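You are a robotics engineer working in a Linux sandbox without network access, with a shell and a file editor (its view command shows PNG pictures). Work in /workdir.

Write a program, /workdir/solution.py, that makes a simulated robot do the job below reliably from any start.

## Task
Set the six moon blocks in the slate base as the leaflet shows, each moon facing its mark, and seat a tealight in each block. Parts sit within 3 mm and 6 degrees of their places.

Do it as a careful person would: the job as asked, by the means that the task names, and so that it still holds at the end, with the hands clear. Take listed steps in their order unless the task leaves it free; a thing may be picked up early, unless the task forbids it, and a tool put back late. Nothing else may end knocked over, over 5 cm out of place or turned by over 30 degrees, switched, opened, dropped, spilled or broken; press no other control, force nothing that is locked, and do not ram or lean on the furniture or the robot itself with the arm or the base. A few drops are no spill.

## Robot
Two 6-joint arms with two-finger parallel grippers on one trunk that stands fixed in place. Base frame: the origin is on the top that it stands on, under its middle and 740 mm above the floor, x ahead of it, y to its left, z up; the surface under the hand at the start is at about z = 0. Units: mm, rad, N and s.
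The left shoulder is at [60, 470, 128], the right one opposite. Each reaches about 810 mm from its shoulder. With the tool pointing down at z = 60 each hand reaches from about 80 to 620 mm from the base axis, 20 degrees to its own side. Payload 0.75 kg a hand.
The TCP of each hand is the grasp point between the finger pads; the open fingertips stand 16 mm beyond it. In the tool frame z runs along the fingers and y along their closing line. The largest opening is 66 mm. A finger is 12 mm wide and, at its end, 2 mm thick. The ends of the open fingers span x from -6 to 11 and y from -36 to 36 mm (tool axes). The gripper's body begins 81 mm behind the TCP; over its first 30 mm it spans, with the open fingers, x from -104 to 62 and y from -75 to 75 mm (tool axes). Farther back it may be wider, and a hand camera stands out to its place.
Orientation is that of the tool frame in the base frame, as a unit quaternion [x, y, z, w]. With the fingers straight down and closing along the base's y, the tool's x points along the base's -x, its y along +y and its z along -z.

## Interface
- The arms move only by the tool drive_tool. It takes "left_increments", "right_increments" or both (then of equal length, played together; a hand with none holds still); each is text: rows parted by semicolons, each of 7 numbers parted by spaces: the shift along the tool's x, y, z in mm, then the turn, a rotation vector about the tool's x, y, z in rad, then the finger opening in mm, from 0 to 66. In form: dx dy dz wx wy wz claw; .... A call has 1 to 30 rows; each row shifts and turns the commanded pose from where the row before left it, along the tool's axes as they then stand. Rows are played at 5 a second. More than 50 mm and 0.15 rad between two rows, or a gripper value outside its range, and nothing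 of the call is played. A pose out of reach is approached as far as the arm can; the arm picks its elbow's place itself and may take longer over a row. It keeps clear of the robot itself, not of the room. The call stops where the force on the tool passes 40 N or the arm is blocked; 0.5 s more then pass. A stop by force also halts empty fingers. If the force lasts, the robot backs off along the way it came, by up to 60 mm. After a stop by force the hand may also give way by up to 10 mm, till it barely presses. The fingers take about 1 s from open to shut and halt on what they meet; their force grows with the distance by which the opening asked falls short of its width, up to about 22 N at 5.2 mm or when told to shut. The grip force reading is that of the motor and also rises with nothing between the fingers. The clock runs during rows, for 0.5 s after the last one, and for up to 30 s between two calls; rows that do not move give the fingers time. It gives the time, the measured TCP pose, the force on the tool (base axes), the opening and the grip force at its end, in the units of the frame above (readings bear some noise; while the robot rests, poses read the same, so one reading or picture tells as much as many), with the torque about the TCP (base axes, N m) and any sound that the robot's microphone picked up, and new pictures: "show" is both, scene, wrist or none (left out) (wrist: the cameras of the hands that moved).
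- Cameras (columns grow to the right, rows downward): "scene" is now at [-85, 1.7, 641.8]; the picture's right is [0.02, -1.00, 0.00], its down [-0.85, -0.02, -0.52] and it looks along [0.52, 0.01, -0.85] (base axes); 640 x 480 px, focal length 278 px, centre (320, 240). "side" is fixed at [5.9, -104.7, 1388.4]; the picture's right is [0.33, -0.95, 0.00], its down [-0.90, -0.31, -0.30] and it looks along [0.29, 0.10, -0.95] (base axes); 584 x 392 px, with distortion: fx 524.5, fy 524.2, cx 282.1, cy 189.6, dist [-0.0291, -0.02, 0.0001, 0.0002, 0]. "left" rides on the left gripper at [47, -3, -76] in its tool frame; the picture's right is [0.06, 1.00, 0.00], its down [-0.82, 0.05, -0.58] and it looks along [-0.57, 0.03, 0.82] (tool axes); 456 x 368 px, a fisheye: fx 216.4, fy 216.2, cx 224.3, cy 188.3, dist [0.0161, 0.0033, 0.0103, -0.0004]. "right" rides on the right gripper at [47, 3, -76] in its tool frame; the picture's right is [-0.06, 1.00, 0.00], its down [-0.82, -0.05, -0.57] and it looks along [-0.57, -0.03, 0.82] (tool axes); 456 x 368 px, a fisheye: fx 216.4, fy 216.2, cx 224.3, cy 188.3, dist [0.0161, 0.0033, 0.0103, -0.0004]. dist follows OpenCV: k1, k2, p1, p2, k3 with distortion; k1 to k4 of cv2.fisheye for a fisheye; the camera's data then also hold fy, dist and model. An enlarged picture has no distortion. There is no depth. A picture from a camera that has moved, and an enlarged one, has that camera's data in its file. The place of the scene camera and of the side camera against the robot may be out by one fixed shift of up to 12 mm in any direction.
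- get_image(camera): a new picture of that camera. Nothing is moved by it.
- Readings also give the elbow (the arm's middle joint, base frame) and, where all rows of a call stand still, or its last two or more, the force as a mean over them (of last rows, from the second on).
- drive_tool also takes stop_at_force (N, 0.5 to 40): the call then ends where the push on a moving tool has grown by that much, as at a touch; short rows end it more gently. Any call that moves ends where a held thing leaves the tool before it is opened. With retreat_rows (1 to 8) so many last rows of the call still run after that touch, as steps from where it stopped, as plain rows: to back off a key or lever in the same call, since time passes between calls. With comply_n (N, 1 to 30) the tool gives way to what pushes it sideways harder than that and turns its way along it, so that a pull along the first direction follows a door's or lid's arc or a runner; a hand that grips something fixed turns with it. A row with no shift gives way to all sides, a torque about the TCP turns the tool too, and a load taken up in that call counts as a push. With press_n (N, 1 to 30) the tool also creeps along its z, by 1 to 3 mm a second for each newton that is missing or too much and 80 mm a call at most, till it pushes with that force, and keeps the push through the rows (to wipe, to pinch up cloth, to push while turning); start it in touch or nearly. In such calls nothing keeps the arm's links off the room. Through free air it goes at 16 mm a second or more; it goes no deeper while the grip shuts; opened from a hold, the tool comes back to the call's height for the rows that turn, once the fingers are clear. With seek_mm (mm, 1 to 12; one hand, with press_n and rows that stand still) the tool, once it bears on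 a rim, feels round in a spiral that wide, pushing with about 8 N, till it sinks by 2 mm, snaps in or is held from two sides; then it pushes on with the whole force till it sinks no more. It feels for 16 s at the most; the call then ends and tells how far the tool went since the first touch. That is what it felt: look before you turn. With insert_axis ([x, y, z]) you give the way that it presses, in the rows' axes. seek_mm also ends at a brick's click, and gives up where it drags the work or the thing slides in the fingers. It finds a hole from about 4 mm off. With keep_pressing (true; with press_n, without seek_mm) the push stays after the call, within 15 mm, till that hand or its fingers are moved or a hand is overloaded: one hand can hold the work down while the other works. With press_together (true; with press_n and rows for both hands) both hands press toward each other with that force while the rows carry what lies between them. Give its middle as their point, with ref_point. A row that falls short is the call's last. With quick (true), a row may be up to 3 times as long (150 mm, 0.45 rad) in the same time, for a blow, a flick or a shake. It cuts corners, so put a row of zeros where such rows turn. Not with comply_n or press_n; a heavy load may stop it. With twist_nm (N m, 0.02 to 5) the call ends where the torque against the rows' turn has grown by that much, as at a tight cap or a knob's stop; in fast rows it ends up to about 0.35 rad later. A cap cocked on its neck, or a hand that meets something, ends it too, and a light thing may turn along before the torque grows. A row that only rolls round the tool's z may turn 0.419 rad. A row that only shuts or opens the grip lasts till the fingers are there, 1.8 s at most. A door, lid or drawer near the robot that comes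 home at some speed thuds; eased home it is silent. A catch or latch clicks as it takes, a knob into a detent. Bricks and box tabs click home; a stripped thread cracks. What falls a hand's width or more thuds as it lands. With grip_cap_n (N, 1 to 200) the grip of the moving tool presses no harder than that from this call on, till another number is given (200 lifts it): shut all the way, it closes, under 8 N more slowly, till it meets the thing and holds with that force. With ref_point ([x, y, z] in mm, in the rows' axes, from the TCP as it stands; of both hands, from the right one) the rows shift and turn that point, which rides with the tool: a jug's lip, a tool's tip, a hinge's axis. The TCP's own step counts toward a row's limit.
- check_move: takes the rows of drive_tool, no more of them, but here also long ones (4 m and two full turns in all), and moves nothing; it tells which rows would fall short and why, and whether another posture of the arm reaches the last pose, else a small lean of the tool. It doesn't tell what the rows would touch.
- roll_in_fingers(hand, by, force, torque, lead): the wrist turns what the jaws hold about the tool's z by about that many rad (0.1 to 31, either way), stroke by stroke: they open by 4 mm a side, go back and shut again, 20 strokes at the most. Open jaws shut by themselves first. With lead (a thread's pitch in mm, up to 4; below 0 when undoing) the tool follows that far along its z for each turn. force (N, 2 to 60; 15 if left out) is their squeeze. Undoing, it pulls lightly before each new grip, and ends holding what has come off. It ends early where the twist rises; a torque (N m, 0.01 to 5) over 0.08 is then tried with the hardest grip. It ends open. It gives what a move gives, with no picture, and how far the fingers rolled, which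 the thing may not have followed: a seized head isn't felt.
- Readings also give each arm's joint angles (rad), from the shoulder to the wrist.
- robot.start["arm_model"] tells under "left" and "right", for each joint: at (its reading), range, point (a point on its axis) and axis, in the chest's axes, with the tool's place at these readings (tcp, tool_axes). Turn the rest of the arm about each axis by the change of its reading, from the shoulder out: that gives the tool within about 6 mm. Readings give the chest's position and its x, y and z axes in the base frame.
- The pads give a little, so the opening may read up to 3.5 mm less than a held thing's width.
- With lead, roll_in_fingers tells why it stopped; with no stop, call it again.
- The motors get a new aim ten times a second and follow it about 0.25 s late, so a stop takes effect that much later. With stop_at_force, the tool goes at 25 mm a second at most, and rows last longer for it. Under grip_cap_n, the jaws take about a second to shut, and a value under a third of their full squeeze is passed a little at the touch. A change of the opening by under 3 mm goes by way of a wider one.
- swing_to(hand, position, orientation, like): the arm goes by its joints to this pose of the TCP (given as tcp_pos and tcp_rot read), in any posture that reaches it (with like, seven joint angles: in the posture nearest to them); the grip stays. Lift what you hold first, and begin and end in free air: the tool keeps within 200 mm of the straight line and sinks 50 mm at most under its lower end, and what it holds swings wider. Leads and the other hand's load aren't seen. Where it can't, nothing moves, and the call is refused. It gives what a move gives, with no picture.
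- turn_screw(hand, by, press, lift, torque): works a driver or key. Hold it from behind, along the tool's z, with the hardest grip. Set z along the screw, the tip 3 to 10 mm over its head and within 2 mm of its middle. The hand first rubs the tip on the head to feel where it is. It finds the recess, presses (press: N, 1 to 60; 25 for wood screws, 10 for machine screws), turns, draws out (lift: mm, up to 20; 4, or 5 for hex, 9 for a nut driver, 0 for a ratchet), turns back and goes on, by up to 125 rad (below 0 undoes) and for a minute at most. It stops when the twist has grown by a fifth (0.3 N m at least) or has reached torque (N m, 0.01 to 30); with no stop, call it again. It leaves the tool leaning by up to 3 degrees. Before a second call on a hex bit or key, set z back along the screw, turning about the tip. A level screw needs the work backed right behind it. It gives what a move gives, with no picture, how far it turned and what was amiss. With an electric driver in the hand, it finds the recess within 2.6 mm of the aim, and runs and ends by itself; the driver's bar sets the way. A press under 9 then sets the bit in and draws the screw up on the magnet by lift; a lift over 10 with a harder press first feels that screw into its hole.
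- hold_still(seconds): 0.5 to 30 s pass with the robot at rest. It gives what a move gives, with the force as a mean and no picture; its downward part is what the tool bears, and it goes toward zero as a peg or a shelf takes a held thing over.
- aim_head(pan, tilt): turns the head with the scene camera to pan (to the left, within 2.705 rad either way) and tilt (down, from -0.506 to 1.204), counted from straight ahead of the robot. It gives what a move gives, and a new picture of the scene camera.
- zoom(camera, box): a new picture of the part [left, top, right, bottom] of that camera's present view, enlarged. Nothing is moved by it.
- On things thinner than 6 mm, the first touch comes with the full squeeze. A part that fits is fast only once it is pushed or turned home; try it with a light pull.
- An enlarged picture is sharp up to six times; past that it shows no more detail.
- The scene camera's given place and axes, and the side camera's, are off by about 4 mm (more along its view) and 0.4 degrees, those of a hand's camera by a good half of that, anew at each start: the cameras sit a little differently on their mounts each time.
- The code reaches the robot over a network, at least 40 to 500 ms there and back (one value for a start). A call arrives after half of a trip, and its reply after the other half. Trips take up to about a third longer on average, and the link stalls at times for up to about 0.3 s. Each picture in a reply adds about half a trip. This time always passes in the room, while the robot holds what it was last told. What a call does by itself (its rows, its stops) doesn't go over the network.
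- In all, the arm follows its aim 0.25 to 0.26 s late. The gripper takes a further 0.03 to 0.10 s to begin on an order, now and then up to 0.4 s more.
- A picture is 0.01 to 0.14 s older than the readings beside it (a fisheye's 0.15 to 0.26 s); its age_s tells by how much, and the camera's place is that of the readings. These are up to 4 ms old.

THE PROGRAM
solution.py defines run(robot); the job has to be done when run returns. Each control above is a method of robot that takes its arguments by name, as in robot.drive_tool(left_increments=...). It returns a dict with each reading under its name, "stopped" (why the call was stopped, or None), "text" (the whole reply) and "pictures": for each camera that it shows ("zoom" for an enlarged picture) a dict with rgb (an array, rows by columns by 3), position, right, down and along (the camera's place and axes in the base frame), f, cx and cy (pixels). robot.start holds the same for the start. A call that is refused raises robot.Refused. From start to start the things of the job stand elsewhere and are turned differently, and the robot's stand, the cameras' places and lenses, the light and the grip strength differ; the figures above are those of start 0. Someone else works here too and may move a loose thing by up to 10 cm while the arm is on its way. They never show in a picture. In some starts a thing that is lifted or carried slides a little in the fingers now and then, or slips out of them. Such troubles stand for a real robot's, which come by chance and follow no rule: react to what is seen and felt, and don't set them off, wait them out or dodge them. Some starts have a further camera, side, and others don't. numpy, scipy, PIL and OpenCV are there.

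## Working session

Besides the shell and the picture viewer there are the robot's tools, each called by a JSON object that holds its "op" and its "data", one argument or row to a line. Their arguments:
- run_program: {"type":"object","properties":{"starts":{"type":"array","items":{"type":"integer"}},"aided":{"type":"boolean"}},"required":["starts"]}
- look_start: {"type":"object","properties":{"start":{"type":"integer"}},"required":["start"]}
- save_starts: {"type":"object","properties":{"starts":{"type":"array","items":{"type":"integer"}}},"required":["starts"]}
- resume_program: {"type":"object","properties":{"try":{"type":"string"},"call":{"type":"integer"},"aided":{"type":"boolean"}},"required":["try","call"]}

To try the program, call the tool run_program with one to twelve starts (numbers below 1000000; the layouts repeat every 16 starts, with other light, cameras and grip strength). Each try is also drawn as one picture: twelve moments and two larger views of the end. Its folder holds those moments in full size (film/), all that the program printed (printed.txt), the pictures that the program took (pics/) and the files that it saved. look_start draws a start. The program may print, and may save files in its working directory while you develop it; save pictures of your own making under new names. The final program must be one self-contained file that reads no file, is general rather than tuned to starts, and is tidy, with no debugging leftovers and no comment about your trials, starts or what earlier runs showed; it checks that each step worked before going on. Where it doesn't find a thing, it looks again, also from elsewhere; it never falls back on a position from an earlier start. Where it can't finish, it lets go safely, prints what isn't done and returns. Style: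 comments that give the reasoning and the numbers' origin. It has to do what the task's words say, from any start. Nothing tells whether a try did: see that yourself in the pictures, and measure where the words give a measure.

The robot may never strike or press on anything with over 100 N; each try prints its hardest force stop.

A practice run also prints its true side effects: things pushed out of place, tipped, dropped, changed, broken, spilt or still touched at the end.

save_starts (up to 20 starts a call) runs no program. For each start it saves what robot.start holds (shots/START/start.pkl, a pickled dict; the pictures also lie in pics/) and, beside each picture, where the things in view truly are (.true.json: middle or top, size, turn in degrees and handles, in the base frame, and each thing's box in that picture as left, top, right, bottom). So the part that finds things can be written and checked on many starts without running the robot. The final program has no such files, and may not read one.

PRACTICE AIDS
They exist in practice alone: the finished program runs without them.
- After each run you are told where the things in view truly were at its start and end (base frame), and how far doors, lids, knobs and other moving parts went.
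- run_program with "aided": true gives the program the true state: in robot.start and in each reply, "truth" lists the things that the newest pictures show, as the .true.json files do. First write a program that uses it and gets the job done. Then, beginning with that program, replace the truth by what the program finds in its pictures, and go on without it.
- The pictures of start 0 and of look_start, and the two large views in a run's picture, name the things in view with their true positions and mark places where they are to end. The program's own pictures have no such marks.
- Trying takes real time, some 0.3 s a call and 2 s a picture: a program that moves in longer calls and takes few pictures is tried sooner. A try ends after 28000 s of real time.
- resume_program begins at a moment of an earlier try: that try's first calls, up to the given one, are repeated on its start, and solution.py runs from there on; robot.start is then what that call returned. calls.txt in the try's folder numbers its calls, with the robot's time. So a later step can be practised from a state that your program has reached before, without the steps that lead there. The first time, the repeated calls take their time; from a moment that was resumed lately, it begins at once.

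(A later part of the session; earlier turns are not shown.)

View /tmp/m.png

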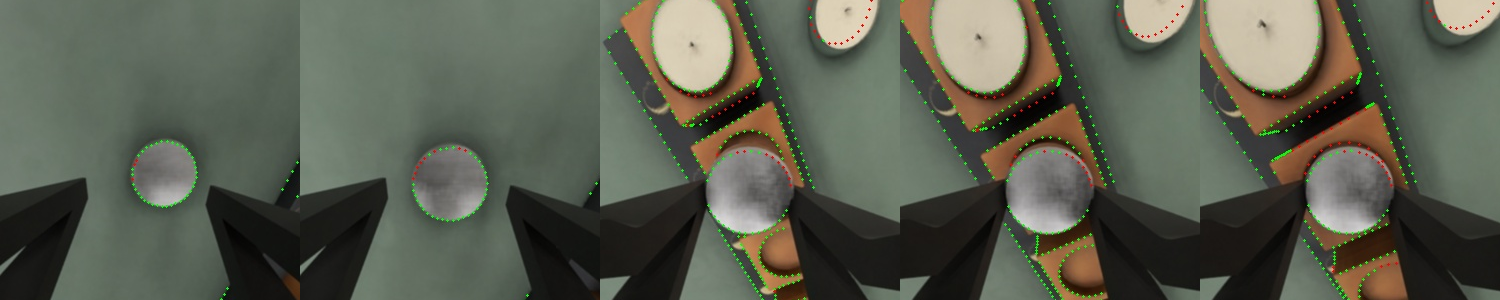

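```bash
cd /workdir; ls; wc -l src/*; cat src/p0_head.py src/p1_geom.py src/p2_vision.py
```

```text
dev
pics
runs
shots
solution.py
src
start0
   49 src/p0_head.py
  271 src/p1_geom.py
  261 src/p2_vision.py
  387 src/p3_table.py
  152 src/p4_arm.py
  329 src/p5_hand.py
  155 src/p6_plan.py
  265 src/p7_job.py
 1869 total
"""Set six moon blocks in the slate base and seat a tealight in each.

The parts have about 1 mm of play in their places, while the arms' readings are out by up
to a centimetre and several degrees. So everything is measured with the cameras, by fitting
the parts' known outlines to the pictures:

* the scene camera maps the table and checks every step afterwards;
* a hand's camera tells where that hand truly is in this map, and how it holds its part.

One arm works at a time while the other is parked. A part that no arm can take straight to
its place, or a block whose moon has not been seen yet, is first set down on a free spot.
Units are mm and rad. Poses are 4x4 matrices; most functions also take stacks of them.
"""
import collections
import contextlib
import functools
import itertools

import cv2
import numpy as np
from scipy.optimize import linear_sum_assignment
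from scipy.spatial import ConvexHull
from scipy.spatial.transform import Rotation

# The parts, as measured in enlarged pictures. A part's frame stands under its middle, z up.
# The base's x runs along the pockets; its marks, and a block's moon, are on the -y side.
BASE_SIZE = (400.0, 90.0, 16.0)
POCKETS = [((k - 2.5) * 64.0, 7.0) for k in range(6)]
POCKET_SIDE, POCKET_DEPTH = 54.0, 8.0
MARK_Y, MARK_RADIUS = -32.5, 10.0
BLOCK_SIDE, BLOCK_BEVEL = 52.0, 1.0
RECESS_RADIUS, RECESS_DEPTH = 20.1, 8.0
MOON_RADIUS, MOON_RISE = 16.0, 4.0          # the moon's middle is 4 mm above half height
TEALIGHT_RADIUS, TEALIGHT_HEIGHT = 19.0, 18.0
WAX_RADIUS, WAX_HEIGHT = 18.4, 17.0
LEAFLET_SIZE, LEAFLET_LEAN = (420.0, 297.0), np.radians(28)
# The leaflet's order: the fuller the moon, the taller its block. Name, height, lit width.
PHASES = [("thin crescent", 46.0, 4.5), ("wide crescent", 52.0, 10.5), ("half moon", 58.0, 16.0),
          ("gibbous moon", 64.0, 21.5), ("nearly full moon", 70.0, 26.5), ("full moon", 76.0, 32.0)]


class Trouble(Exception):
    """A step did not work out; the job goes on from a fresh look at the table."""


class GivingUp(Exception):
    """Nothing is left to try."""


# ---------------------------------------------------------------- poses

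def pose(R=np.eye(3), t=(0.0, 0.0, 0.0)):
    R, t = np.asarray(R, float), np.asarray(t, float)
    T = np.zeros(np.broadcast_shapes(R.shape[:-2], t.shape[:-1]) + (4, 4))
    T[..., :3, :3], T[..., :3, 3], T[..., 3, 3] = R, t, 1.0
    return T


def inv(T):
    R = np.swapaxes(T[..., :3, :3], -1, -2)
    return pose(R, -(R @ T[..., :3, 3:])[..., 0])


def twist(v):
    """The pose of a shift v[:3] and a rotation vector v[3:]."""
    v = np.asarray(v, float)
    if v.ndim == 1:
        return pose(cv2.Rodrigues(v[3:])[0], v[:3])
    return pose(Rotation.from_rotvec(v[:, 3:]).as_matrix(), v[:, :3])


def untwist(T):
    return np.concatenate([T[..., :3, 3], Rotation.from_matrix(T[..., :3, :3]).as_rotvec()], -1)


def shift(x=0.0, y=0.0, z=0.0):
    return pose(t=np.stack(np.broadcast_arrays(x, y, z), -1))


def turn(axis, angle):
    """The turn by an angle about axis 0, 1 or 2."""
    angle = np.asarray(angle, float)
    T = np.tile(np.eye(4), angle.shape + (1, 1))
    i, j = (axis + 1) % 3, (axis + 2) % 3
    T[..., i, i] = T[..., j, j] = np.cos(angle)
    T[..., j, i], T[..., i, j] = np.sin(angle), -np.sin(angle)
    return T


def flat(x, y, yaw, z=0.0):
    return shift(x, y, z) @ turn(2, yaw)


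def slid(T, v):
    """T moved over the table by v[:2] and turned by v[2] about the vertical through it."""
    v = np.asarray(v, float)
    return flat(T[0, 3] + v[..., 0], T[1, 3] + v[..., 1], v[..., 2]) @ shift(-T[0, 3], -T[1, 3]) @ T


def about(point, v):
    """A shift v[:3], and a turn v[3:] about a point."""
    return shift(*point) @ twist(v) @ shift(*np.negative(point))


def apply(T, points):
    return np.asarray(points, float) @ np.swapaxes(T[..., :3, :3], -1, -2) + (
        T[..., None, :3, 3] if T.ndim > 2 else T[:3, 3])


def yaw_of(T):
    return np.arctan2(T[..., 1, 0], T[..., 0, 0])


def lean_of(T):
    return np.arccos(np.clip(T[..., 2, 2], -1, 1))


def wrapped(angle):
    return (angle + np.pi) % (2 * np.pi) - np.pi


def norm(v):
    return np.sqrt(np.einsum("...i,...i", v, v))


def unit(v):
    return v / np.maximum(norm(v), 1e-9)[..., None]


def grid(*axes):
    return np.stack(np.meshgrid(*axes, indexing="ij"), -1).reshape(-1, len(axes)).astype(float)


# ---------------------------------------------------------------- shapes
# An outline is a table of edge samples: point (3), direction (3) and what the picture shows
# to the left of that direction, as against the right. These three also name the colours.
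BRIGHT, DARK, WOOD = range(3)


def line(a, b, left, step):
    a, b = np.asarray(a, float), np.asarray(b, float)
    n = max(3, int(norm(b - a) / step))
    along = (np.arange(n) + 1) / (n + 1)
    return np.c_[a + np.outer(along, b - a), np.tile(unit(b - a), (n, 1)), np.full(n, left)]


def circle(radius, z, left, n, sense=1):
    a = np.arange(n) * 2 * np.pi / n
    c, s = np.cos(a), np.sin(a)
    return np.c_[radius * c, radius * s, np.full(n, z), -sense * s, sense * c, 0 * a, np.full(n, left)]


class Solid:
    """A convex body, given by its corners."""
    vagueness = 0.0                         # by how many mm the edges in a picture may differ from its outline

    def __init__(self, corners):
        self.corners = np.asarray(corners, float)
        self.planes = np.unique(ConvexHull(self.corners).equations.round(6), axis=0)

    def hull_points(self):
        """The corners, and the points halfway between any two."""
        return np.unique((self.corners[:, None] + self.corners).reshape(-1, 3) / 2, axis=0)

    def resting(self, T):
        """The pose T, raised or lowered till the lowest corner is at z = 0."""
        return shift(z=-apply(T, self.corners)[:, 2].min()) @ T

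    def flipped(self, T):
        """The pose T, end for end."""
        return T @ shift(z=self.height) @ turn(0, np.pi)

    def hides(self, eye, points, grown):
        """Which points lie in or behind the body, grown by so much, as seen from the eye."""
        start = self.planes[:, :3] @ eye + self.planes[:, 3] - grown
        rate = (points - eye) @ self.planes[:, :3].T
        crossing = -start / np.where(np.abs(rate) < 1e-9, 1e-9, rate)
        enter = np.where(rate < 0, crossing, 0.0).max(1)
        leave = np.where(rate >= 0, crossing, 1.0).min(1)
        return np.maximum(enter, 0.0) < np.minimum(leave, 1.0)


class Box(Solid):
    bevel = 0.0

    def __init__(self, x, y, z):
        self.half, self.middle, self.height = np.array([x, y, z]) / 2, np.array([0, 0, z / 2]), z
        super().__init__(self.middle + self.half * grid([-1, 1], [-1, 1], [-1, 1]))

    def distance(self, points):
        out = np.abs(points - self.middle) - self.half
        return norm(np.maximum(out, 0)) + np.minimum(out.max(-1), 0)

    def faces_seen(self, eye):
        """The normals of the faces turned to the eye."""
        return [n for n in np.r_[np.eye(3), -np.eye(3)] if n @ (eye - self.middle) > abs(n @ self.half)]

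    def outline(self, eye, up, step):
        """The silhouette, and the creases beside the face that the light falls on."""
        seen, parts = self.faces_seen(eye), [np.zeros((0, 7))]
        core = self.half - self.bevel
        for n, m in itertools.product(seen, np.r_[np.eye(3), -np.eye(3)]):
            if n @ m:
                continue
            along, middle = np.cross(n, m), self.middle + core * (n + m)
            if not any(m @ other > 0 for other in seen):
                left, out = self.colour, unit(np.cross(along, eye - middle))
            elif (n - m) @ up > 0.5:
                left, out = BRIGHT, unit(n + m)
            else:
                continue
            middle = middle + self.bevel * out
            parts.append(line(middle - core * along, middle + core * along, left, step))
        return np.vstack(parts)

    def skin(self, eye):
        """Points on the faces in view, where the picture should show the part's colour."""
        inner = grid(*[[-0.6, 0.0, 0.6]] * 3)
        return np.vstack([self.middle + self.half * (inner[inner @ n == 0] + n) for n in self.faces_seen(eye)])


class BlockShape(Box):
    colour, bevel, step, width = WOOD, BLOCK_BEVEL, 4.0, BLOCK_SIDE

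    def __init__(self, phase):
        self.phase = phase
        self.name = PHASES[phase][0] + " block"
        super().__init__(BLOCK_SIDE, BLOCK_SIDE, PHASES[phase][1])

    def outline(self, eye, up, step):
        edges = super().outline(eye, up, step)
        if eye[2] < self.height + 0.2 * norm(eye):
            return edges
        return np.vstack([edges, circle(RECESS_RADIUS, self.height, BRIGHT, int(120 / step), -1)])


class BaseShape(Box):
    colour, step, name, width = DARK, 6.0, "slate base", BASE_SIZE[1]

    def __init__(self):
        super().__init__(*BASE_SIZE)

    def outline(self, eye, up, step):
        rim = np.array([[-1, -1], [-1, 1], [1, 1], [1, -1], [-1, -1]]) * POCKET_SIDE / 2
        return np.vstack([super().outline(eye, up, step)] + [
            line([*(a + pocket), self.height], [*(b + pocket), self.height], BRIGHT, step)
            for pocket in POCKETS for a, b in zip(rim, rim[1:])])

    def skin(self, eye):
        return grid(np.linspace(-194, 194, 7), [-40, -10, 15, 40], [self.height])


class TealightShape(Solid):
    colour, step, name, height = BRIGHT, 3.0, "tealight", TEALIGHT_HEIGHT
    width, vagueness = 2 * TEALIGHT_RADIUS, 0.9         # the cup's rim is easily taken for the wax's edge
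    middle = np.array([0, 0, TEALIGHT_HEIGHT / 2])

    def __init__(self):
        super().__init__(np.vstack([circle(TEALIGHT_RADIUS, z, 0, 12)[:, :3] for z in (0, self.height)]))

    def distance(self, points):
        out = np.stack([norm(points[..., :2]) - TEALIGHT_RADIUS,
                        np.abs(points[..., 2] - self.height / 2) - self.height / 2], -1)
        return norm(np.maximum(out, 0)) + np.minimum(out.max(-1), 0)

    def outline(self, eye, up, step):
        """The wax's edge or the bottom's, as the cup's side mirrors the mat. The near rim hides some wax."""
        if eye[2] < 0:
            return circle(WAX_RADIUS, 0, BRIGHT, int(120 / step), -1)
        edges = circle(WAX_RADIUS, WAX_HEIGHT, BRIGHT, int(120 / step))
        edges[edges[:, :2] @ eye[:2] > WAX_RADIUS ** 2, 2] = self.height
        return edges if eye[2] > self.height else edges[:0]

    def skin(self, eye):
        return np.vstack([circle(r, WAX_HEIGHT * (eye[2] > 0), 0, 8)[:, :3] for r in (6, 14)])


class LeafletShape(Solid):
    """The leaning board and the stand behind it; its frame is at the board's foot."""
    colour, step, name = BRIGHT, 12.0, "leaflet"

    def __init__(self):
        self.slope = np.array([0, np.sin(LEAFLET_LEAN), np.cos(LEAFLET_LEAN)])
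        self.side, self.top = np.array([LEAFLET_SIZE[0] / 2, 0, 0]), LEAFLET_SIZE[1] * self.slope
        self.height, self.middle = self.top[2], self.top / 2
        super().__init__([s * self.side + p for s in (-1, 1)
                          for p in (np.zeros(3), self.top, self.top + [0, 50, 0], [0, 190, 0])])

    def distance(self, points):
        return (points @ self.planes[:, :3].T + self.planes[:, 3]).max(-1)

    def outline(self, eye, up, step):
        frame = [-self.side, self.side, self.side + self.top, self.top - self.side, -self.side]
        return np.vstack([line(a, b, BRIGHT, step) for a, b in zip(frame, frame[1:])])

    def skin(self, eye):
        return grid(np.linspace(-0.9, 0.9, 7), [0.04, 0.2, 0.5]) @ [self.side, self.top]


@functools.lru_cache(maxsize=8)
class FingerShape(Solid):
    """A finger in the tool's frame. Its edges' slopes are from the hand camera's pictures."""
    step = 2.0

    def __init__(self, side, opening):
        self.side = side
        corners = np.array([[5, 0, 16], [-5, 0, 16], [5, 1.8, 16], [-5, 1.8, 16], [10.8, 17, -14],
                            [-15, 2.9, -14], [10.8, 2.9, -14], [20, 45, -45], [-15, 45, -45],
                            [20, 45, -81], [-25, 45, -81], [20, 5, -81], [-25, 5, -81]], float)
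        super().__init__((corners + [0, opening / 2, 0]) * [1, side, 1])

    def outline(self, eye, up, step):
        pairs = [(4, 2), (0, 1), (1, 5)]
        return np.vstack([line(*self.corners[list(pair[::self.side])], DARK, step) for pair in pairs])


BLOCKS, TEALIGHT = [BlockShape(k) for k in range(6)], TealightShape()
BASE, LEAFLET = BaseShape(), LeafletShape()


# ---------------------------------------------------------------- fitting shapes to pictures
# A "scene" is a list of (shape, pose in the camera's frame); its members hide each other.

class View:
    """An undistorted picture. Colours are judged against the mat's, which cancels the light."""

    def __init__(self, picture, mat=None):
        axes = np.c_[picture["right"], picture["down"], picture["along"]]
        self.given = pose(Rotation.from_matrix(axes).as_matrix(), picture["position"])
        self.f, self.centre = picture["f"], np.array([picture["cx"], picture["cy"]]) - 0.5
        self.size = np.array(picture["rgb"].shape[1::-1])
        rgb = cv2.GaussianBlur(picture["rgb"].astype(np.float32), (0, 0), 0.8)
        if mat is None:
            table = apply(inv(self.given), grid(range(100, 450, 15), range(-400, 400, 15), [0]))
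            seen = sample(rgb, self.pixels(table[self.shows(table)]))
            mat = np.median(seen[seen[:, 1] > 0.7 * np.percentile(seen[:, 1], 80)], axis=0)
        self.mat, self.rgb = mat, rgb / mat
        grey = self.rgb.mean(2)
        self.channels = np.dstack([grey, -grey, self.rgb[..., 0] - self.rgb[..., 1]])
        # Against the mat, wood is 1.8 times as red as green, wax 1.7 and paper 1.5 times as
        # bright, slate half as bright. The ramps lie between these and the mat's own 1.
        green = self.rgb[..., 1]
        wood = np.clip((self.rgb[..., 0] / (green + 0.05) - 1.2) / 0.2, 0, 1)
        self.colours = np.dstack([np.clip((grey - 1.2) / 0.2, 0, 1) * (1 - wood),
                                  np.clip((0.8 - green) / 0.15, 0, 1) * (1 - wood), wood]).astype(np.float16)

    def pixels(self, points):
        return points[..., :2] / np.maximum(points[..., 2:], 1.0) * self.f + self.centre

    def shows(self, points):
        at = self.pixels(points)
        return (points[..., 2] > 10) & (at > 3).all(-1) & (at < self.size - 4).all(-1)

    def onto_plane(self, camera, pixels, z):
        """Where the rays through these pixels meet the level z."""
        rays = np.c_[(pixels - self.centre) / self.f, np.ones(len(pixels))] @ camera[:3, :3].T
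        return camera[:3, 3] + rays * ((z - camera[2, 3]) / np.minimum(rays[:, 2], -1e-3))[:, None]

    def across(self, points, directions):
        """The samples' pixels, and unit vectors that point to their right-hand side."""
        at = self.pixels(points)
        along = unit(self.pixels(points + 0.1 * directions) - at)
        return at, np.stack([-along[..., 1], along[..., 0]], -1)

    def match(self, poses, edges, blur):
        """How well an outline lies on the picture's edges in each of many poses, -1 to 1."""
        at, right = self.across(apply(poses, edges[:, :3]), edges[:, 3:6] @ poses[:, :3, :3].transpose(0, 2, 1))
        u, v = np.moveaxis(np.clip(np.rint(at), 0, self.size - 1).astype(int), -1, 0)
        down, along = (slope[v, u, edges[:, 6].astype(int)] for slope in slopes(self, blur))
        return np.tanh(-(along * right[..., 0] + down * right[..., 1]) * blur / 0.06).mean(1)

    def fill(self, poses, skin, colour):
        """The share of a skin's points that show the colour, in each of many poses."""
        at = np.clip(np.rint(self.pixels(apply(poses, skin))), 0, self.size - 1).astype(int)
        return self.colours[at[..., 1], at[..., 0], colour].mean(-1, dtype=float)

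    def edges_near(self, T, edges, reach, innermost=False):
        """For each sample the likeliest or the innermost clear edge within reach: pixel, normal, weight."""
        at, right = self.across(apply(T, edges[:, :3]), edges[:, 3:6] @ T[:3, :3].T)
        steps, rows = np.arange(-reach - 1, reach + 1.01, 0.5), np.arange(len(edges))
        profile = sum(sample(self.channels, (at + side * right[:, ::-1] * [1, -1])[:, None]
                             + steps[:, None] * right[:, None]) for side in (-1.2, 0, 1.2)) / 3
        profile = profile[rows, :, edges[:, 6].astype(int)]
        drop = profile[:, :-2] - profile[:, 2:]
        before, here, after, steps = drop[:, :-2], drop[:, 1:-1], drop[:, 2:], steps[2:-2]
        peaks = np.where((here >= before) & (here > after), here, 0)
        if innermost:
            best = np.argmax(np.clip(peaks, 0, 0.035) * (1 - steps / reach / 4), 1)
        else:
            best = np.argmax(np.sqrt(np.maximum(peaks, 0)) * np.exp(-0.5 * (steps / reach) ** 2), 1)
        a, b, c = before[rows, best], here[rows, best], after[rows, best]
        offset = steps[best] + np.clip(0.25 * (a - c) / np.minimum(a - 2 * b + c, -1e-9), -0.5, 0.5)
        # Grain makes slopes of about 0.01 a pixel, a real edge 0.05 or more.
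        return at + right * offset[:, None], right, np.clip((peaks[rows, best] - 0.012) / 0.03, 0, 1)


@functools.lru_cache(maxsize=6)
def slopes(view, blur):
    """The blurred channels' slopes downward and to the right; at the picture's border they are 0."""
    channels = cv2.GaussianBlur(view.channels, (0, 0), blur)
    both = [cv2.Sobel(channels, -1, dx, 1 - dx, ksize=1, scale=0.5) for dx in (0, 1)]
    for slope in both:
        slope[[0, -1]] = slope[:, [0, -1]] = 0
    return both


def in_batches(function, guesses, *rest):
    """Scores a few hundred guesses at a time, which keeps the arrays small."""
    return np.concatenate([function(batch, *rest) for batch in np.array_split(guesses, 1 + len(guesses) // 200)])


def sample(image, pixels):
    at = pixels.reshape(len(pixels), -1, 2).astype(np.float32)
    values = cv2.remap(image, at[..., 0], at[..., 1], cv2.INTER_LINEAR, borderMode=cv2.BORDER_REPLICATE)
    return values.reshape(pixels.shape[:-1] + image.shape[2:])


def in_sight(view, scene, k, points):
    """Which of these points of the scene's k-th member the picture shows."""
    points = apply(scene[k][1], points)
    seen = view.shows(points)
    for j, (shape, T) in enumerate(scene):
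        if j != k and seen.any():
            back = inv(T)
            seen[seen] = ~shape.hides(back[:3, 3], apply(back, points[seen]), 0.7)
    return seen


def outline_in(view, scene, k, up):
    """The visible edge samples of the k-th member, no denser than one in 4 pixels."""
    shape, T = scene[k]
    eye = inv(T)[:3, 3]
    edges = shape.outline(eye, up @ T[:3, :3], max(shape.step, 4 * norm(eye) / view.f))
    return edges[in_sight(view, scene, k, edges[:, :3])] if len(edges) else edges


class Fit:
    """Adjusts unknowns until the outlines lie on the pictures' edges.

    scenes(x) gives, for each picture, (view, camera pose, [(shape, pose)], members to fit).
    The unknowns are expected about 0 within `spread`; the search begins at `start` and
    narrows through `reaches` (pixels). Afterwards `seen` and `found` count, for each picture
    and member, the samples in view and those that have an edge within 1.2 pixels, or
    within the shape's vagueness.
    """

    def __init__(self, scenes, spread, reaches, start=None):
        self.scenes, spread = scenes, np.asarray(spread, float)
        self.x = np.zeros(len(spread)) if start is None else np.array(start, float)
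        self.seen, self.found = {}, {}
        for reach in reaches:
            self.marks = self.find_edges(reach)
            if not self.marks:
                return
            strength, slack = (np.concatenate([mark[k] for mark in self.marks.values()]) for k in (3, 4))
            miss = self.misses(self.x)
            slope = np.array([self.misses(self.x + 1e-4 * d) - miss for d in np.diag(spread)]).T / 1e-4
            step = np.zeros(len(spread))
            for _ in range(4):
                # Samples far off their edge have found some other edge, and count little.
                weight = strength / (1 + ((miss + slope @ step) / np.maximum(slack, max(0.7, reach / 3))) ** 2) ** 2
                normal = slope.T @ (slope * weight[:, None]) + np.eye(len(spread))
                step = -np.linalg.solve(normal, slope.T @ (weight * miss) + self.x / spread)
            self.x = self.x + step * spread
        good = iter((np.abs(self.misses(self.x)) < np.maximum(slack, 1.2)) & (strength > 0))
        for key, (edges, *_) in self.marks.items():
            self.seen[key], self.found[key] = len(edges), sum(itertools.islice(good, len(edges)))

    def find_edges(self, reach):
        marks = {}
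        for n, (view, camera, members, wanted) in enumerate(self.scenes(self.x)):
            back = inv(camera)
            scene = [(shape, back @ T) for shape, T in members]
            for k in wanted:
                (shape, T), edges = scene[k], outline_in(view, scene, k, camera[2, :3])
                slack = shape.vagueness * view.f / norm(T[:3, 3])
                if len(edges):
                    found = view.edges_near(T, edges, max(reach, round(slack + 0.5)), innermost=slack > 0)
                    marks[n, k] = (edges, *found, np.full(len(edges), slack))
        return marks

    def misses(self, x):
        scenes, out = self.scenes(x), []
        backs = [inv(camera) for _, camera, _, _ in scenes]
        for (n, k), (edges, at, right, *_) in self.marks.items():
            view, _, members, _ = scenes[n]
            out.append(((view.pixels(apply(backs[n] @ members[k][1], edges[:, :3])) - at) * right).sum(1))
        return np.concatenate(out)

    def support(self, *members, unseen=None):
        """The share of these members' visible outlines that was found, or `unseen` if too little shows."""
        keys = [key for key in self.seen if key[1] in members]
        seen = sum(self.seen[key] for key in keys)
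        return sum(self.found[key] for key in keys) / seen if seen >= 10 else unseen

    @property
    def merit(self):
        """The samples found less those missed: an outline that explains more edges is the better one."""
        return 2 * sum(self.found.values()) - sum(self.seen.values())


def narrow(score, guesses, blurs, rng):
    """Random search: keeps the best guesses and draws new ones about them, ever sharper."""
    spread = guesses.std(0) * 1.5 * len(guesses) ** (-1 / guesses.shape[1])
    for blur in blurs:
        marks = score(guesses, blur)
        best = guesses[np.argsort(-marks)[:25]]
        guesses = np.vstack([best, np.repeat(best, 20, 0) + spread * rng.standard_normal((500, len(spread)))])
        spread = spread * 0.6
    return best[0], marks.max()


def search(view, camera, shape, rest, spots, yaws, rng):
    """The best pose for a shape that rests so, from guesses of its middle and its turn."""
    back, middle = inv(camera), apply(rest, shape.middle)
    rest = shift(-middle[0], -middle[1]) @ rest
    guesses = np.c_[spots[:, :2], yaws]
    eye = inv(back @ flat(*np.median(guesses, 0)) @ rest)[:3, 3]
    edges, skin = shape.outline(eye, rest[2, :3], 2 * shape.step), shape.skin(eye)
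    if not len(edges):
        return flat(*guesses[0]) @ rest, -1.0

    def score(guesses, blur):
        poses = back @ flat(*guesses.T) @ rest
        marks = in_batches(view.fill, poses, skin, shape.colour)
        likely = np.argsort(-marks)[:1000]
        marks[likely] += 1 + 2 * in_batches(view.match, poses[likely], edges, blur)
        return marks

    blur = max(1.0, round(0.6 * shape.step * view.f / norm(eye)))
    best, mark = narrow(score, guesses, (2 * blur, 1.5 * blur, blur, blur, max(1.0, blur / 2)), rng)
    return flat(*best) @ rest, mark


def moon_evidence(view, scene, k, up):
    """For each side of a block, from -y on round z: up to 1 if it shows the moon, to -1 if not."""
    (shape, T), evidence = scene[k], np.zeros(4)
    edges = outline_in(view, scene, k, up)
    if len(edges) < 15:
        return evidence
    # A side that seems plain counts only if the block truly is where the map has it, to a millimetre.
    slack = max(1.5, view.f / norm(T[:3, 3]))
    at, _, strength = view.edges_near(T, edges, int(slack) + 2)
    if np.mean((norm(at - view.pixels(apply(T, edges[:, :3]))) < slack) & (strength > 0)) < 0.65:
        return evidence
    # Every moon is lit along its disc's right rim. That strip is compared with the wood just outside.
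    lit = PHASES[shape.phase][2]
    rise, part = grid(np.linspace(-0.55, 0.55, 9), [0.35, 0.5, 0.65]).T
    patch = np.c_[(MOON_RADIUS - part * min(lit, 9)) * np.sqrt(1 - rise ** 2), rise * MOON_RADIUS]
    plain = np.c_[MOON_RADIUS * np.sqrt(1 - rise ** 2) + 4.5, patch[:, 1]]
    spots = np.vstack([plain] + [patch + [aside, 0] for aside in (-1.5, 0, 1.5)])
    spots = np.insert(spots + [0, shape.height / 2 + MOON_RISE], 1, -BLOCK_SIDE / 2, 1)
    for side in range(4):
        face = turn(2, side * np.pi / 2)
        eye = inv(T @ face)[:3, 3] - spots[0]
        sharpness = min(lit, 16) * view.f * -eye[1] / norm(eye) ** 2      # the lit part's width in pixels
        points = apply(face, spots)
        seen = in_sight(view, scene, k, points).reshape(4, -1).all(0)
        if -eye[1] < 0.2 * norm(eye) or sharpness < 2.5 or seen.mean() < 0.5:
            continue
        red, green, blue = np.moveaxis(sample(view.rgb, view.pixels(apply(T, points))).reshape(4, -1, 3)[:, seen], 2, 0)
        if np.median(red[0] / (green[0] + 0.05)) > 1.3:
            # A shadow darkens the wood as much as a moon does, but changes its share of green by under
            # 6 %, a moon by over 20 %. Blur can wipe out a narrow moon, so then its lack tells little.
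            wood, *moon = green / (red + blue + 0.02)
            sign = np.clip((1 - np.median(moon / wood, 1).min() - 0.09) / 0.05, -1, 1)
            evidence[side] = sign * np.clip(sharpness / 4 if sign > 0 else sharpness / 3 - 1, 0, 1)
    return evidence


def wrong_way_up(view, scene, k):
    """Whether a tealight shows no wick where its top should be, or a wick where its bottom should be."""
    T = scene[k][1]
    eye = inv(T)[:3, 3]
    spots = grid(*[np.arange(-6, 6.1, 0.5)] * 2, [TEALIGHT_HEIGHT * (eye[2] > 0)])
    # The wick shows from 1.5 pixels a millimetre on. Then it is over 23 % darker than the wax,
    # while the cup's bottom is even to 6 %.
    if view.f < 1.5 * norm(eye) or abs(eye[2]) < 0.5 * norm(eye) or not in_sight(view, scene, k, spots).all():
        return False
    grey = sample(view.rgb, view.pixels(apply(T, spots))).mean(1)
    return (grey.min() < 0.86 * np.median(grey)) != (eye[2] > 0)
```

```bash
cd /workdir; cat src/p3_table.py
```

```text
# ---------------------------------------------------------------- the map of the table
# How a thing is searched for: its lean, a range of turns and the number of guesses. A part's turns
# count from the line of sight, so that the same faces show throughout a range.
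BASE_STANCES = [(0.0, (-np.pi, 0), 20000)]
UPRIGHT = [(0.0, (0, np.pi / 2), 3000)]
ASKEW = [(lean, (k * np.pi / 4, (k + 1) * np.pi / 4), 800) for lean in np.radians([12, 25, 40, 55, 72, 90]) for k in range(8)]


class Thing:
    def __init__(self, shape, T):
        self.shape, self.T = shape, T
        self.moon = np.zeros(4)             # for a block: the evidence for each side

    @property
    def middle(self):
        return apply(self.T, self.shape.middle)

    @property
    def top(self):
        return apply(self.T, self.shape.corners)[:, 2].max()

    @property
    def askew(self):
        return lean_of(self.T) > np.radians(1)

    @property
    def toppled(self):
        return lean_of(self.T) > np.radians(35)

    def moon_side(self):
        """The side with the moon: seen to have it, or the only one not seen to be plain."""
        order = np.argsort(-self.moon)
        first, second = self.moon[order[:2]]
        return int(order[0]) if (first > 0.45 and second < 0.1) or (first > -0.1 and second < -0.45) else None


def seat(base, pocket):
    return base.T @ shift(*POCKETS[pocket], BASE.height - POCKET_DEPTH)


def recess(block):
    return block.T @ shift(z=block.shape.height - RECESS_DEPTH)


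def sits_in(thing, other):
    """Whether a thing stands in one of the other's pockets, or in its recess."""
    if other.shape is BASE:
        hollows, width = [seat(other, pocket) for pocket in range(6)], POCKET_SIDE
    else:
        hollows, width = [recess(other)] * (other.shape in BLOCKS), 2 * RECESS_RADIUS
    offsets = [np.abs(apply(inv(T), thing.T[:3, 3])) for T in hollows]
    return any(offset[:2].max() < (width - thing.shape.width) / 2 + 2 and offset[2] < 3 for offset in offsets)


def along_sight(camera, point, z):
    """Where the camera's line of sight through a point meets the level z."""
    eye = camera[:3, 3]
    return eye + (point - eye) * (z - eye[2]) / (point[2] - eye[2])


class Table:
    """What stands where. The map's frame is the scene camera's, levelled on the table."""

    def __init__(self, robot, shoulders):
        self.robot, self.shoulders = robot, shoulders
        self.rng = np.random.default_rng(0)
        self.correction, self.mat = np.eye(4), None
        self.things = []
        self.lost = set()                   # the kinds of part that have gone astray; only these may lie askew
        # The robot's own parts, as the scene camera shows them: the pole, its foot, the arms' feet.
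        self.fixtures = [(Box(50, 50, 700), np.eye(4)), (Box(100, 100, 40), np.eye(4))] + [
            (Box(*size), shift(*shoulder[:2])) for shoulder in shoulders for size in ((140, 140, 190), (210, 210, 25))]

    def first(self, shape):
        return next((thing for thing in self.things if thing.shape is shape), None)

    @property
    def blocks(self):
        return [thing for thing in self.things if thing.shape in BLOCKS]

    @property
    def tealights(self):
        return [thing for thing in self.things if thing.shape is TEALIGHT]

    def members(self, *without):
        return [(thing.shape, thing.T) for thing in self.things if thing not in without]

    def forget(self, thing):
        self.things.remove(thing)
        self.lost |= {thing.shape} - {BASE}

    def missing(self):
        return [shape for shape in [BASE] + BLOCKS if not self.first(shape)] + [TEALIGHT] * (6 - len(self.tealights))

    def within_reach(self, points):
        """Where a loose thing can lie: in an arm's reach, off the arms' feet and the pole."""
        away = np.min([norm(points[:, :2] - shoulder[:2]) for shoulder in self.shoulders], 0)
        return ((away > 125) & (away < 730) & (np.abs(points[:, 1]) < 590) & (points[:, 0] > -130)
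                & (norm(points[:, :2]) > 55))

    def clearance(self, poses, points, *without):
        """For each pose, the least distance of these points from the things, the robot and the table."""
        points = apply(poses, points).astype(np.float32)
        # The table is known to a millimetre and fingers must work near it, so it counts for less.
        room = 3 * points[..., 2].min(-1)
        low, high = points.min(-2), points.max(-2)
        for shape, T in self.members(*without) + self.fixtures:
            corners = apply(T, shape.corners)
            near = (low < corners.max(0) + 40).all(-1) & (high > corners.min(0) - 40).all(-1)
            room[near] = np.minimum(room[near], shape.distance(apply(inv(T), points[near].reshape(-1, 3))).reshape(
                -1, points.shape[-2]).min(-1))
        return np.minimum(room, 40)

    def free_spots(self, thing):
        """Poses in which a thing could be set down; first those that have room and suit both arms."""
        spots = grid(range(70, 520, 20), range(-400, 401, 20), [10])
        room = np.min([shape.distance(apply(inv(T), spots)) for shape, T in self.members(thing) + self.fixtures], 0)
        # Whichever way it is turned, a part stays at least 6 mm from the others.
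        spare = room - norm(thing.shape.corners[:, :2]).max()
        order = np.argsort(np.abs(spots[:, 1]) + 0.3 * np.abs(spots[:, 0] - 200) + 0.1 * norm(spots - thing.middle)
                           + 5 * np.maximum(50 - spare, 0))
        return shift(*spots[order[spare[order] > 6], :2].T)

    def intruders(self, thing, T):
        """The loose things that take up some of the room that a thing needs at the pose T."""
        return [other for other in self.blocks + self.tealights if other is not thing and thing.shape.distance(
            apply(inv(T) @ other.T, other.shape.hull_points())).min() < -3 and not (
                other.shape in BLOCKS and norm(recess(other)[:3, 3] - T[:3, 3]) < 3)]

    @contextlib.contextmanager
    def pretending(self, things):
        """For planning: the table as it would be with these things on it."""
        real, self.things = self.things, things
        try:
            yield
        finally:
            self.things = real

    # ---- scene camera

    def camera(self, view):
        return self.correction @ view.given

    def overview(self):
        self.whole = View(self.robot.get_image(camera="scene")["pictures"]["scene"], self.mat)
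        self.mat = self.whole.mat
        return self.whole

    def closeup(self, points):
        """An enlarged picture that holds these points; past six times it would not be sharper."""
        at = self.whole.pixels(apply(inv(self.camera(self.whole)), points))
        size = self.whole.size
        half = size / 2 * np.clip(((np.ptp(at, axis=0) + 16) / size).max(), 1 / 6, 1)
        middle = np.clip((at.min(0) + at.max(0)) / 2, half, size - half)
        box = [int(round(value)) for value in np.r_[middle - half, middle + half]]
        return View(self.robot.zoom(camera="scene", box=box)["pictures"]["zoom"], self.mat)

    def scene(self, camera, extra):
        return [(shape, inv(camera) @ T) for shape, T in self.members() + list(extra)]

    def read_moons(self, view, camera, extra=()):
        scene = self.scene(camera, extra)
        for k, thing in enumerate(self.things):
            if thing.shape in BLOCKS:
                evidence = moon_evidence(view, scene, k, camera[2, :3])
                thing.moon = np.where(np.abs(evidence) > 0.8 * np.abs(thing.moon), evidence, thing.moon)

    def turned_over(self, thing, view, camera, extra):
        """A part that fell may have its top at the other end. Puts the map right, and tells whether it had to."""
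        if thing.shape not in self.lost or (thing.shape in BLOCKS and not thing.askew):
            return False
        other = Thing(thing.shape, thing.shape.flipped(thing.T))
        if thing.shape is TEALIGHT:
            wrong = wrong_way_up(view, self.scene(camera, extra), self.things.index(thing))
        else:
            with self.pretending([one for one in self.things if one is not thing]):
                wrong = np.subtract(*(self.refit(one, view, camera, extra)[1].merit for one in (other, thing))) > 8
        if wrong:
            thing.T = other.T
        return wrong

    def refit(self, thing, view, camera, extra=(), loose=0.0):
        """Fits a thing's place on the level where it stands, or freely if it is askew; gives the pose and the fit.

        `loose` lets height and lean give by so many mm, for a camera that is not yet levelled.
        """
        others, pivot, rough = self.members(thing) + list(extra), thing.middle, thing.T
        spread = np.array([5, 5, loose, loose / 700, loose / 700, 0.1]) + 1e-6
        reach = int(np.clip(4 * view.f / norm(pivot - camera[:3, 3]), 3, 9))
        reaches = [reach, reach, 3, 2]
        if thing.askew:
            spread, reaches = [10, 10, thing.shape.height / 8, 0.2, 0.2, 0.2], [reach, reach, 6, 4] + reaches
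        fit = Fit(lambda x: [(view, camera, [(thing.shape, about(pivot, x) @ rough)] + others, [0])], spread, reaches)
        return about(pivot, fit.x) @ rough, fit

    def unexplained(self, view, camera, colour, level, extra):
        """Patches of a colour that no known thing accounts for, as pixels, the largest first."""
        mask = (view.colours[..., colour] > 0.5).astype(np.uint8)
        for shape, T in self.members() + list(extra):
            corners = apply(inv(camera) @ T, shape.corners)
            # Any part may lie on the base, and a tealight on a block.
            may_carry = (shape is BASE and colour != DARK) or (shape in BLOCKS and colour == BRIGHT)
            if (corners[:, 2] > 5).all() and not may_carry:
                hull = cv2.convexHull(np.rint(view.pixels(corners)).astype(np.int32))
                cv2.fillConvexPoly(mask, hull, 0)
                cv2.polylines(mask, [hull], True, 0, 3)
        outside = ~self.within_reach(view.onto_plane(camera, np.c_[columns, rows], level))
        mask[rows[outside], columns[outside]] = 0
        count, labels = cv2.connectedComponents(cv2.morphologyEx(mask, cv2.MORPH_OPEN, np.ones((3, 3), np.uint8)))
        return sorted((np.argwhere(labels == k)[:, ::-1] for k in range(1, count)), key=len, reverse=True)

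    def levels(self, shape, camera, spot):
        """The heights at which a shape may rest on the line of sight through this spot."""
        levels = [0.0]
        for thing in self.things:
            if thing.shape is BASE or (thing.shape in BLOCKS and shape is TEALIGHT):
                above = along_sight(camera, spot, thing.top + shape.height / 2) - [0, 0, shape.height / 2]
                if thing.shape.distance(apply(inv(thing.T), above)) < 20:
                    levels += [thing.top - POCKET_DEPTH, thing.top]
        return levels

    def has_room(self, thing):
        """Whether a thing could be where it seems. An askew one may dip into a hollow."""
        points = apply(thing.T, thing.shape.hull_points())
        return all(sits_in(thing, other) or other.shape.distance(apply(inv(other.T), points)).min() > (
            -11 if thing.askew else -4) for other in self.things)

    def likely(self, view, camera, patch, shapes, stances, count):
        """So many of the best rough matches of these shapes to a patch of table points, as things."""
        tries, pixels = [], view.pixels(apply(inv(camera), patch))
        for shape, (lean, turns, draws) in itertools.product(shapes, stances):
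            for level in self.levels(shape, camera, patch.mean(0)):
                rest = shift(z=level) @ shape.resting(turn(0, lean))
                spots = view.onto_plane(camera, self.rng.choice(pixels, draws), apply(rest, shape.middle)[2])
                spots += self.rng.normal(0, 8, spots.shape)
                sight = 0 if shape is BASE else np.arctan2(*(spots[:, :2] - camera[:2, 3]).T[::-1])
                T, mark = search(view, camera, shape, rest, spots, sight + self.rng.uniform(*turns, draws), self.rng)
                tries.append((mark, Thing(shape, T)))
        return [thing for _, thing in sorted(tries, key=lambda entry: -entry[0])[:count]]

    def try_out(self, thing, view, camera, extra, loose):
        """Fits a rough match closely; gives its merit, and its support, which is 0 if it can't be right."""
        fitted, fit = self.refit(thing, view, camera, extra, loose)
        if thing.askew:
            thing.T = fitted
        else:
            spot = along_sight(camera, apply(fitted, thing.shape.middle), thing.middle[2])
            thing.T = flat(*spot[:2], yaw_of(fitted), thing.T[2, 3])
        skin = thing.shape.skin((inv(thing.T) @ camera)[:3, 3])
        possible = self.has_room(thing) and view.fill(inv(camera) @ thing.T, skin, thing.shape.colour) > 0.5
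        # Standing upright is likelier than leaning, and so is sitting just where a hollow is.
        odds = 4 * any(sits_in(thing, other) for other in self.things) - thing.askew * (6 + 6 * np.sin(lean_of(thing.T)))
        note("identify", dict(thing=thing, shape=thing.shape, support=fit.support(0), merit=fit.merit + odds))
        return fit.merit + odds, possible * fit.support(0, unseen=0)

    def identify(self, view, camera, patch, shapes, extra, loose):
        """Looks for one of these shapes at a patch of table points; gives a Thing or None."""
        matches = []

        def consider(things):
            for thing in things:
                matches.append((*self.try_out(thing, view, camera, extra, loose), thing))
                # Only the pockets tell the base's front from its back, only the recess a block's top from its bottom.
                for _ in range(2 if thing.shape in BLOCKS and thing.shape in self.lost else thing.shape is BASE):
                    thing = Thing(thing.shape, thing.T @ turn(2, np.pi) if thing.shape is BASE else thing.shape.flipped(thing.T))
                    matches.append((*self.try_out(thing, view, camera, extra, loose), thing))

        consider(self.likely(view, camera, patch, shapes, BASE_STANCES if BASE in shapes else UPRIGHT, 5))
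        if all(support < 0.9 for _, support, _ in matches):
            consider(self.likely(view, camera, patch, [shape for shape in shapes if shape in self.lost], ASKEW, 8))
        good = [(merit, thing) for merit, support, thing in matches if support > 0.7]
        return max(good, key=lambda match: match[0])[1] if good else None

    def discover(self, view, camera, enlarge, extra=(), loose=0.0):
        """Adds the missing things that a picture shows. Gives the pictures they were found in."""
        pictures = []
        for group, area in (([BASE], 8000), (BLOCKS, 500), ([TEALIGHT], 250)):
            level, refused = min(group[0].height / 2, 30), []
            while shapes := [shape for shape in group if shape in self.missing()]:
                patches = [view.onto_plane(camera, pixels, level)
                           for pixels in self.unexplained(view, camera, group[0].colour, level, extra)]
                patches = [patch for patch in patches
                           if len(patch) * (norm(patch.mean(0) - camera[:3, 3]) / view.f) ** 2 > area
                           and all(norm(patch.mean(0) - old) > 15 for old in refused)]
                if not patches or len(refused) > 5:
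                    break
                close = self.closeup(patches[0]) if enlarge else view
                eye = self.camera(close) if enlarge else camera
                thing = self.identify(close, eye, patches[0], shapes, extra, loose)
                if thing:
                    self.things.append(thing)
                    self.turned_over(thing, close, eye, extra)
                    pictures.append((close, thing))
                else:
                    refused.append(patches[0].mean(0))
        return pictures

    def find_leaflet(self, view):
        """The leaflet stands beyond the work and faces the robot. The arms must keep off it."""
        self.things = [thing for thing in self.things if thing.shape is not LEAFLET]
        # The wall behind it is as white as its paper, so each band of distances is searched by itself.
        bands = [self.rng.uniform([x, -450, -2.1], [x + 100, 450, -1.05], (9000, 3)) for x in range(300, 900, 100)]
        tries = [search(view, self.camera(view), LEAFLET, np.eye(4), band, band[:, 2], self.rng) for band in bands]
        leaflet = Thing(LEAFLET, max(tries, key=lambda entry: entry[1])[0])
        leaflet.T, fit = self.refit(leaflet, view, self.camera(view))
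        if fit.support(0, unseen=0) > 0.5:
            self.things.append(leaflet)

    def level(self, pictures):
        """Corrects the scene camera's height and lean so that the things have their true sizes."""
        things, before = list(self.things), self.correction
        eye = shift(*self.camera(self.whole)[:3, 3])

        def correction(x):
            return eye @ twist([0, 0, x[0], x[1], x[2], 0]) @ inv(eye) @ before

        def scenes(x):
            members = [(thing.shape, slid(thing.T, v)) for thing, v in zip(things, x[3:].reshape(-1, 3))]
            return [(view, correction(x) @ view.given, members, [things.index(thing)])
                    for view, thing in pictures]

        fit = Fit(scenes, [10, 0.01, 0.01] + [20, 20, 0.1] * len(things), (9, 8, 6, 4, 3, 2, 2))
        self.correction = correction(fit.x)
        for thing, v in zip(things, fit.x[3:].reshape(-1, 3)):
            thing.T = slid(thing.T, v)

    def tell_apart(self, pictures):
        """Shares out the blocks' names by height, which needs a levelled camera.

        Seen from straight above, a step of 6 mm makes a block only 1 % larger. Heights come
        out right to about 1 mm then, all of them some 1.5 mm low.
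        """
        found = [(view, thing) for view, thing in pictures if thing.shape in BLOCKS]
        costs, poses = np.zeros((len(found), len(BLOCKS))), {}
        for (k, (view, thing)), shape in itertools.product(enumerate(found), BLOCKS):
            camera, level = self.camera(view), thing.T[2, 3]
            top = along_sight(camera, apply(thing.T, [0, 0, thing.shape.height]), level + shape.height)
            poses[k, shape.phase] = flat(*top[:2], yaw_of(thing.T), level)
            with self.pretending([other for other in self.things if other is not thing]):
                T, fit = self.refit(Thing(shape, poses[k, shape.phase]), view, camera, loose=10.0)
            costs[k, shape.phase] = min(((T[2, 3] + 1.5 - level) / 10) ** 2, 1) - fit.support(0, unseen=0)
        note("apart", dict(costs=costs))
        for k, phase in zip(*linear_sum_assignment(costs)):
            found[k][1].shape, found[k][1].T = BLOCKS[phase], poses[k, phase]

    def first_survey(self):
        # At this tilt the picture reaches from behind the pole to the leaflet's top.
        self.robot.aim_head(pan=0.0, tilt=1.0)
        view, pictures = self.overview(), []
        self.find_leaflet(view)
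        for _ in range(2):
            pictures += self.discover(view, self.camera(view), True, loose=10.0)
            self.level(pictures)
            self.tell_apart(pictures)
        self.find_leaflet(view)
        for close, _ in pictures:
            self.read_moons(close, self.camera(close))

    def survey(self, *doubtful):
        """Checks every thing against new pictures, and finds those that are elsewhere now."""
        view, pictures, base = self.overview(), [], self.first(BASE)
        camera = self.camera(view)
        if not self.first(LEAFLET):
            self.find_leaflet(view)
        if base:
            pictures.append(self.closeup(np.vstack([apply(shift(z=z) @ base.T, BASE.corners) for z in (0, 80)])))
        for thing in [thing for thing in self.things if thing.shape is not LEAFLET]:
            on_base = base and BASE.distance(apply(inv(base.T), thing.middle * [1, 1, 0])) < 1
            picture = pictures[0] if on_base else view
            T, fit = self.refit(thing, picture, self.camera(picture))
            moved = norm(apply(T, thing.shape.corners) - apply(thing.T, thing.shape.corners)).max()
            note("check", dict(locals(), support=fit.support(0)))
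            if thing in doubtful or (fit.support(0) is not None and (fit.support(0) < 0.7 or moved > 3)):
                pictures.append(self.closeup(apply(thing.T, thing.shape.corners)))
                T, fit = self.refit(thing, pictures[-1], self.camera(pictures[-1]))
                note("closeup", dict(locals(), support=fit.support(0)))
            elif not on_base:
                continue
            if fit.support(0, unseen=0) > 0.65:
                thing.T = T
            elif fit.support(0) is not None:
                self.forget(thing)
        for picture in pictures + [picture for picture, _ in self.discover(view, camera, True)]:
            self.read_moons(picture, self.camera(picture))
```

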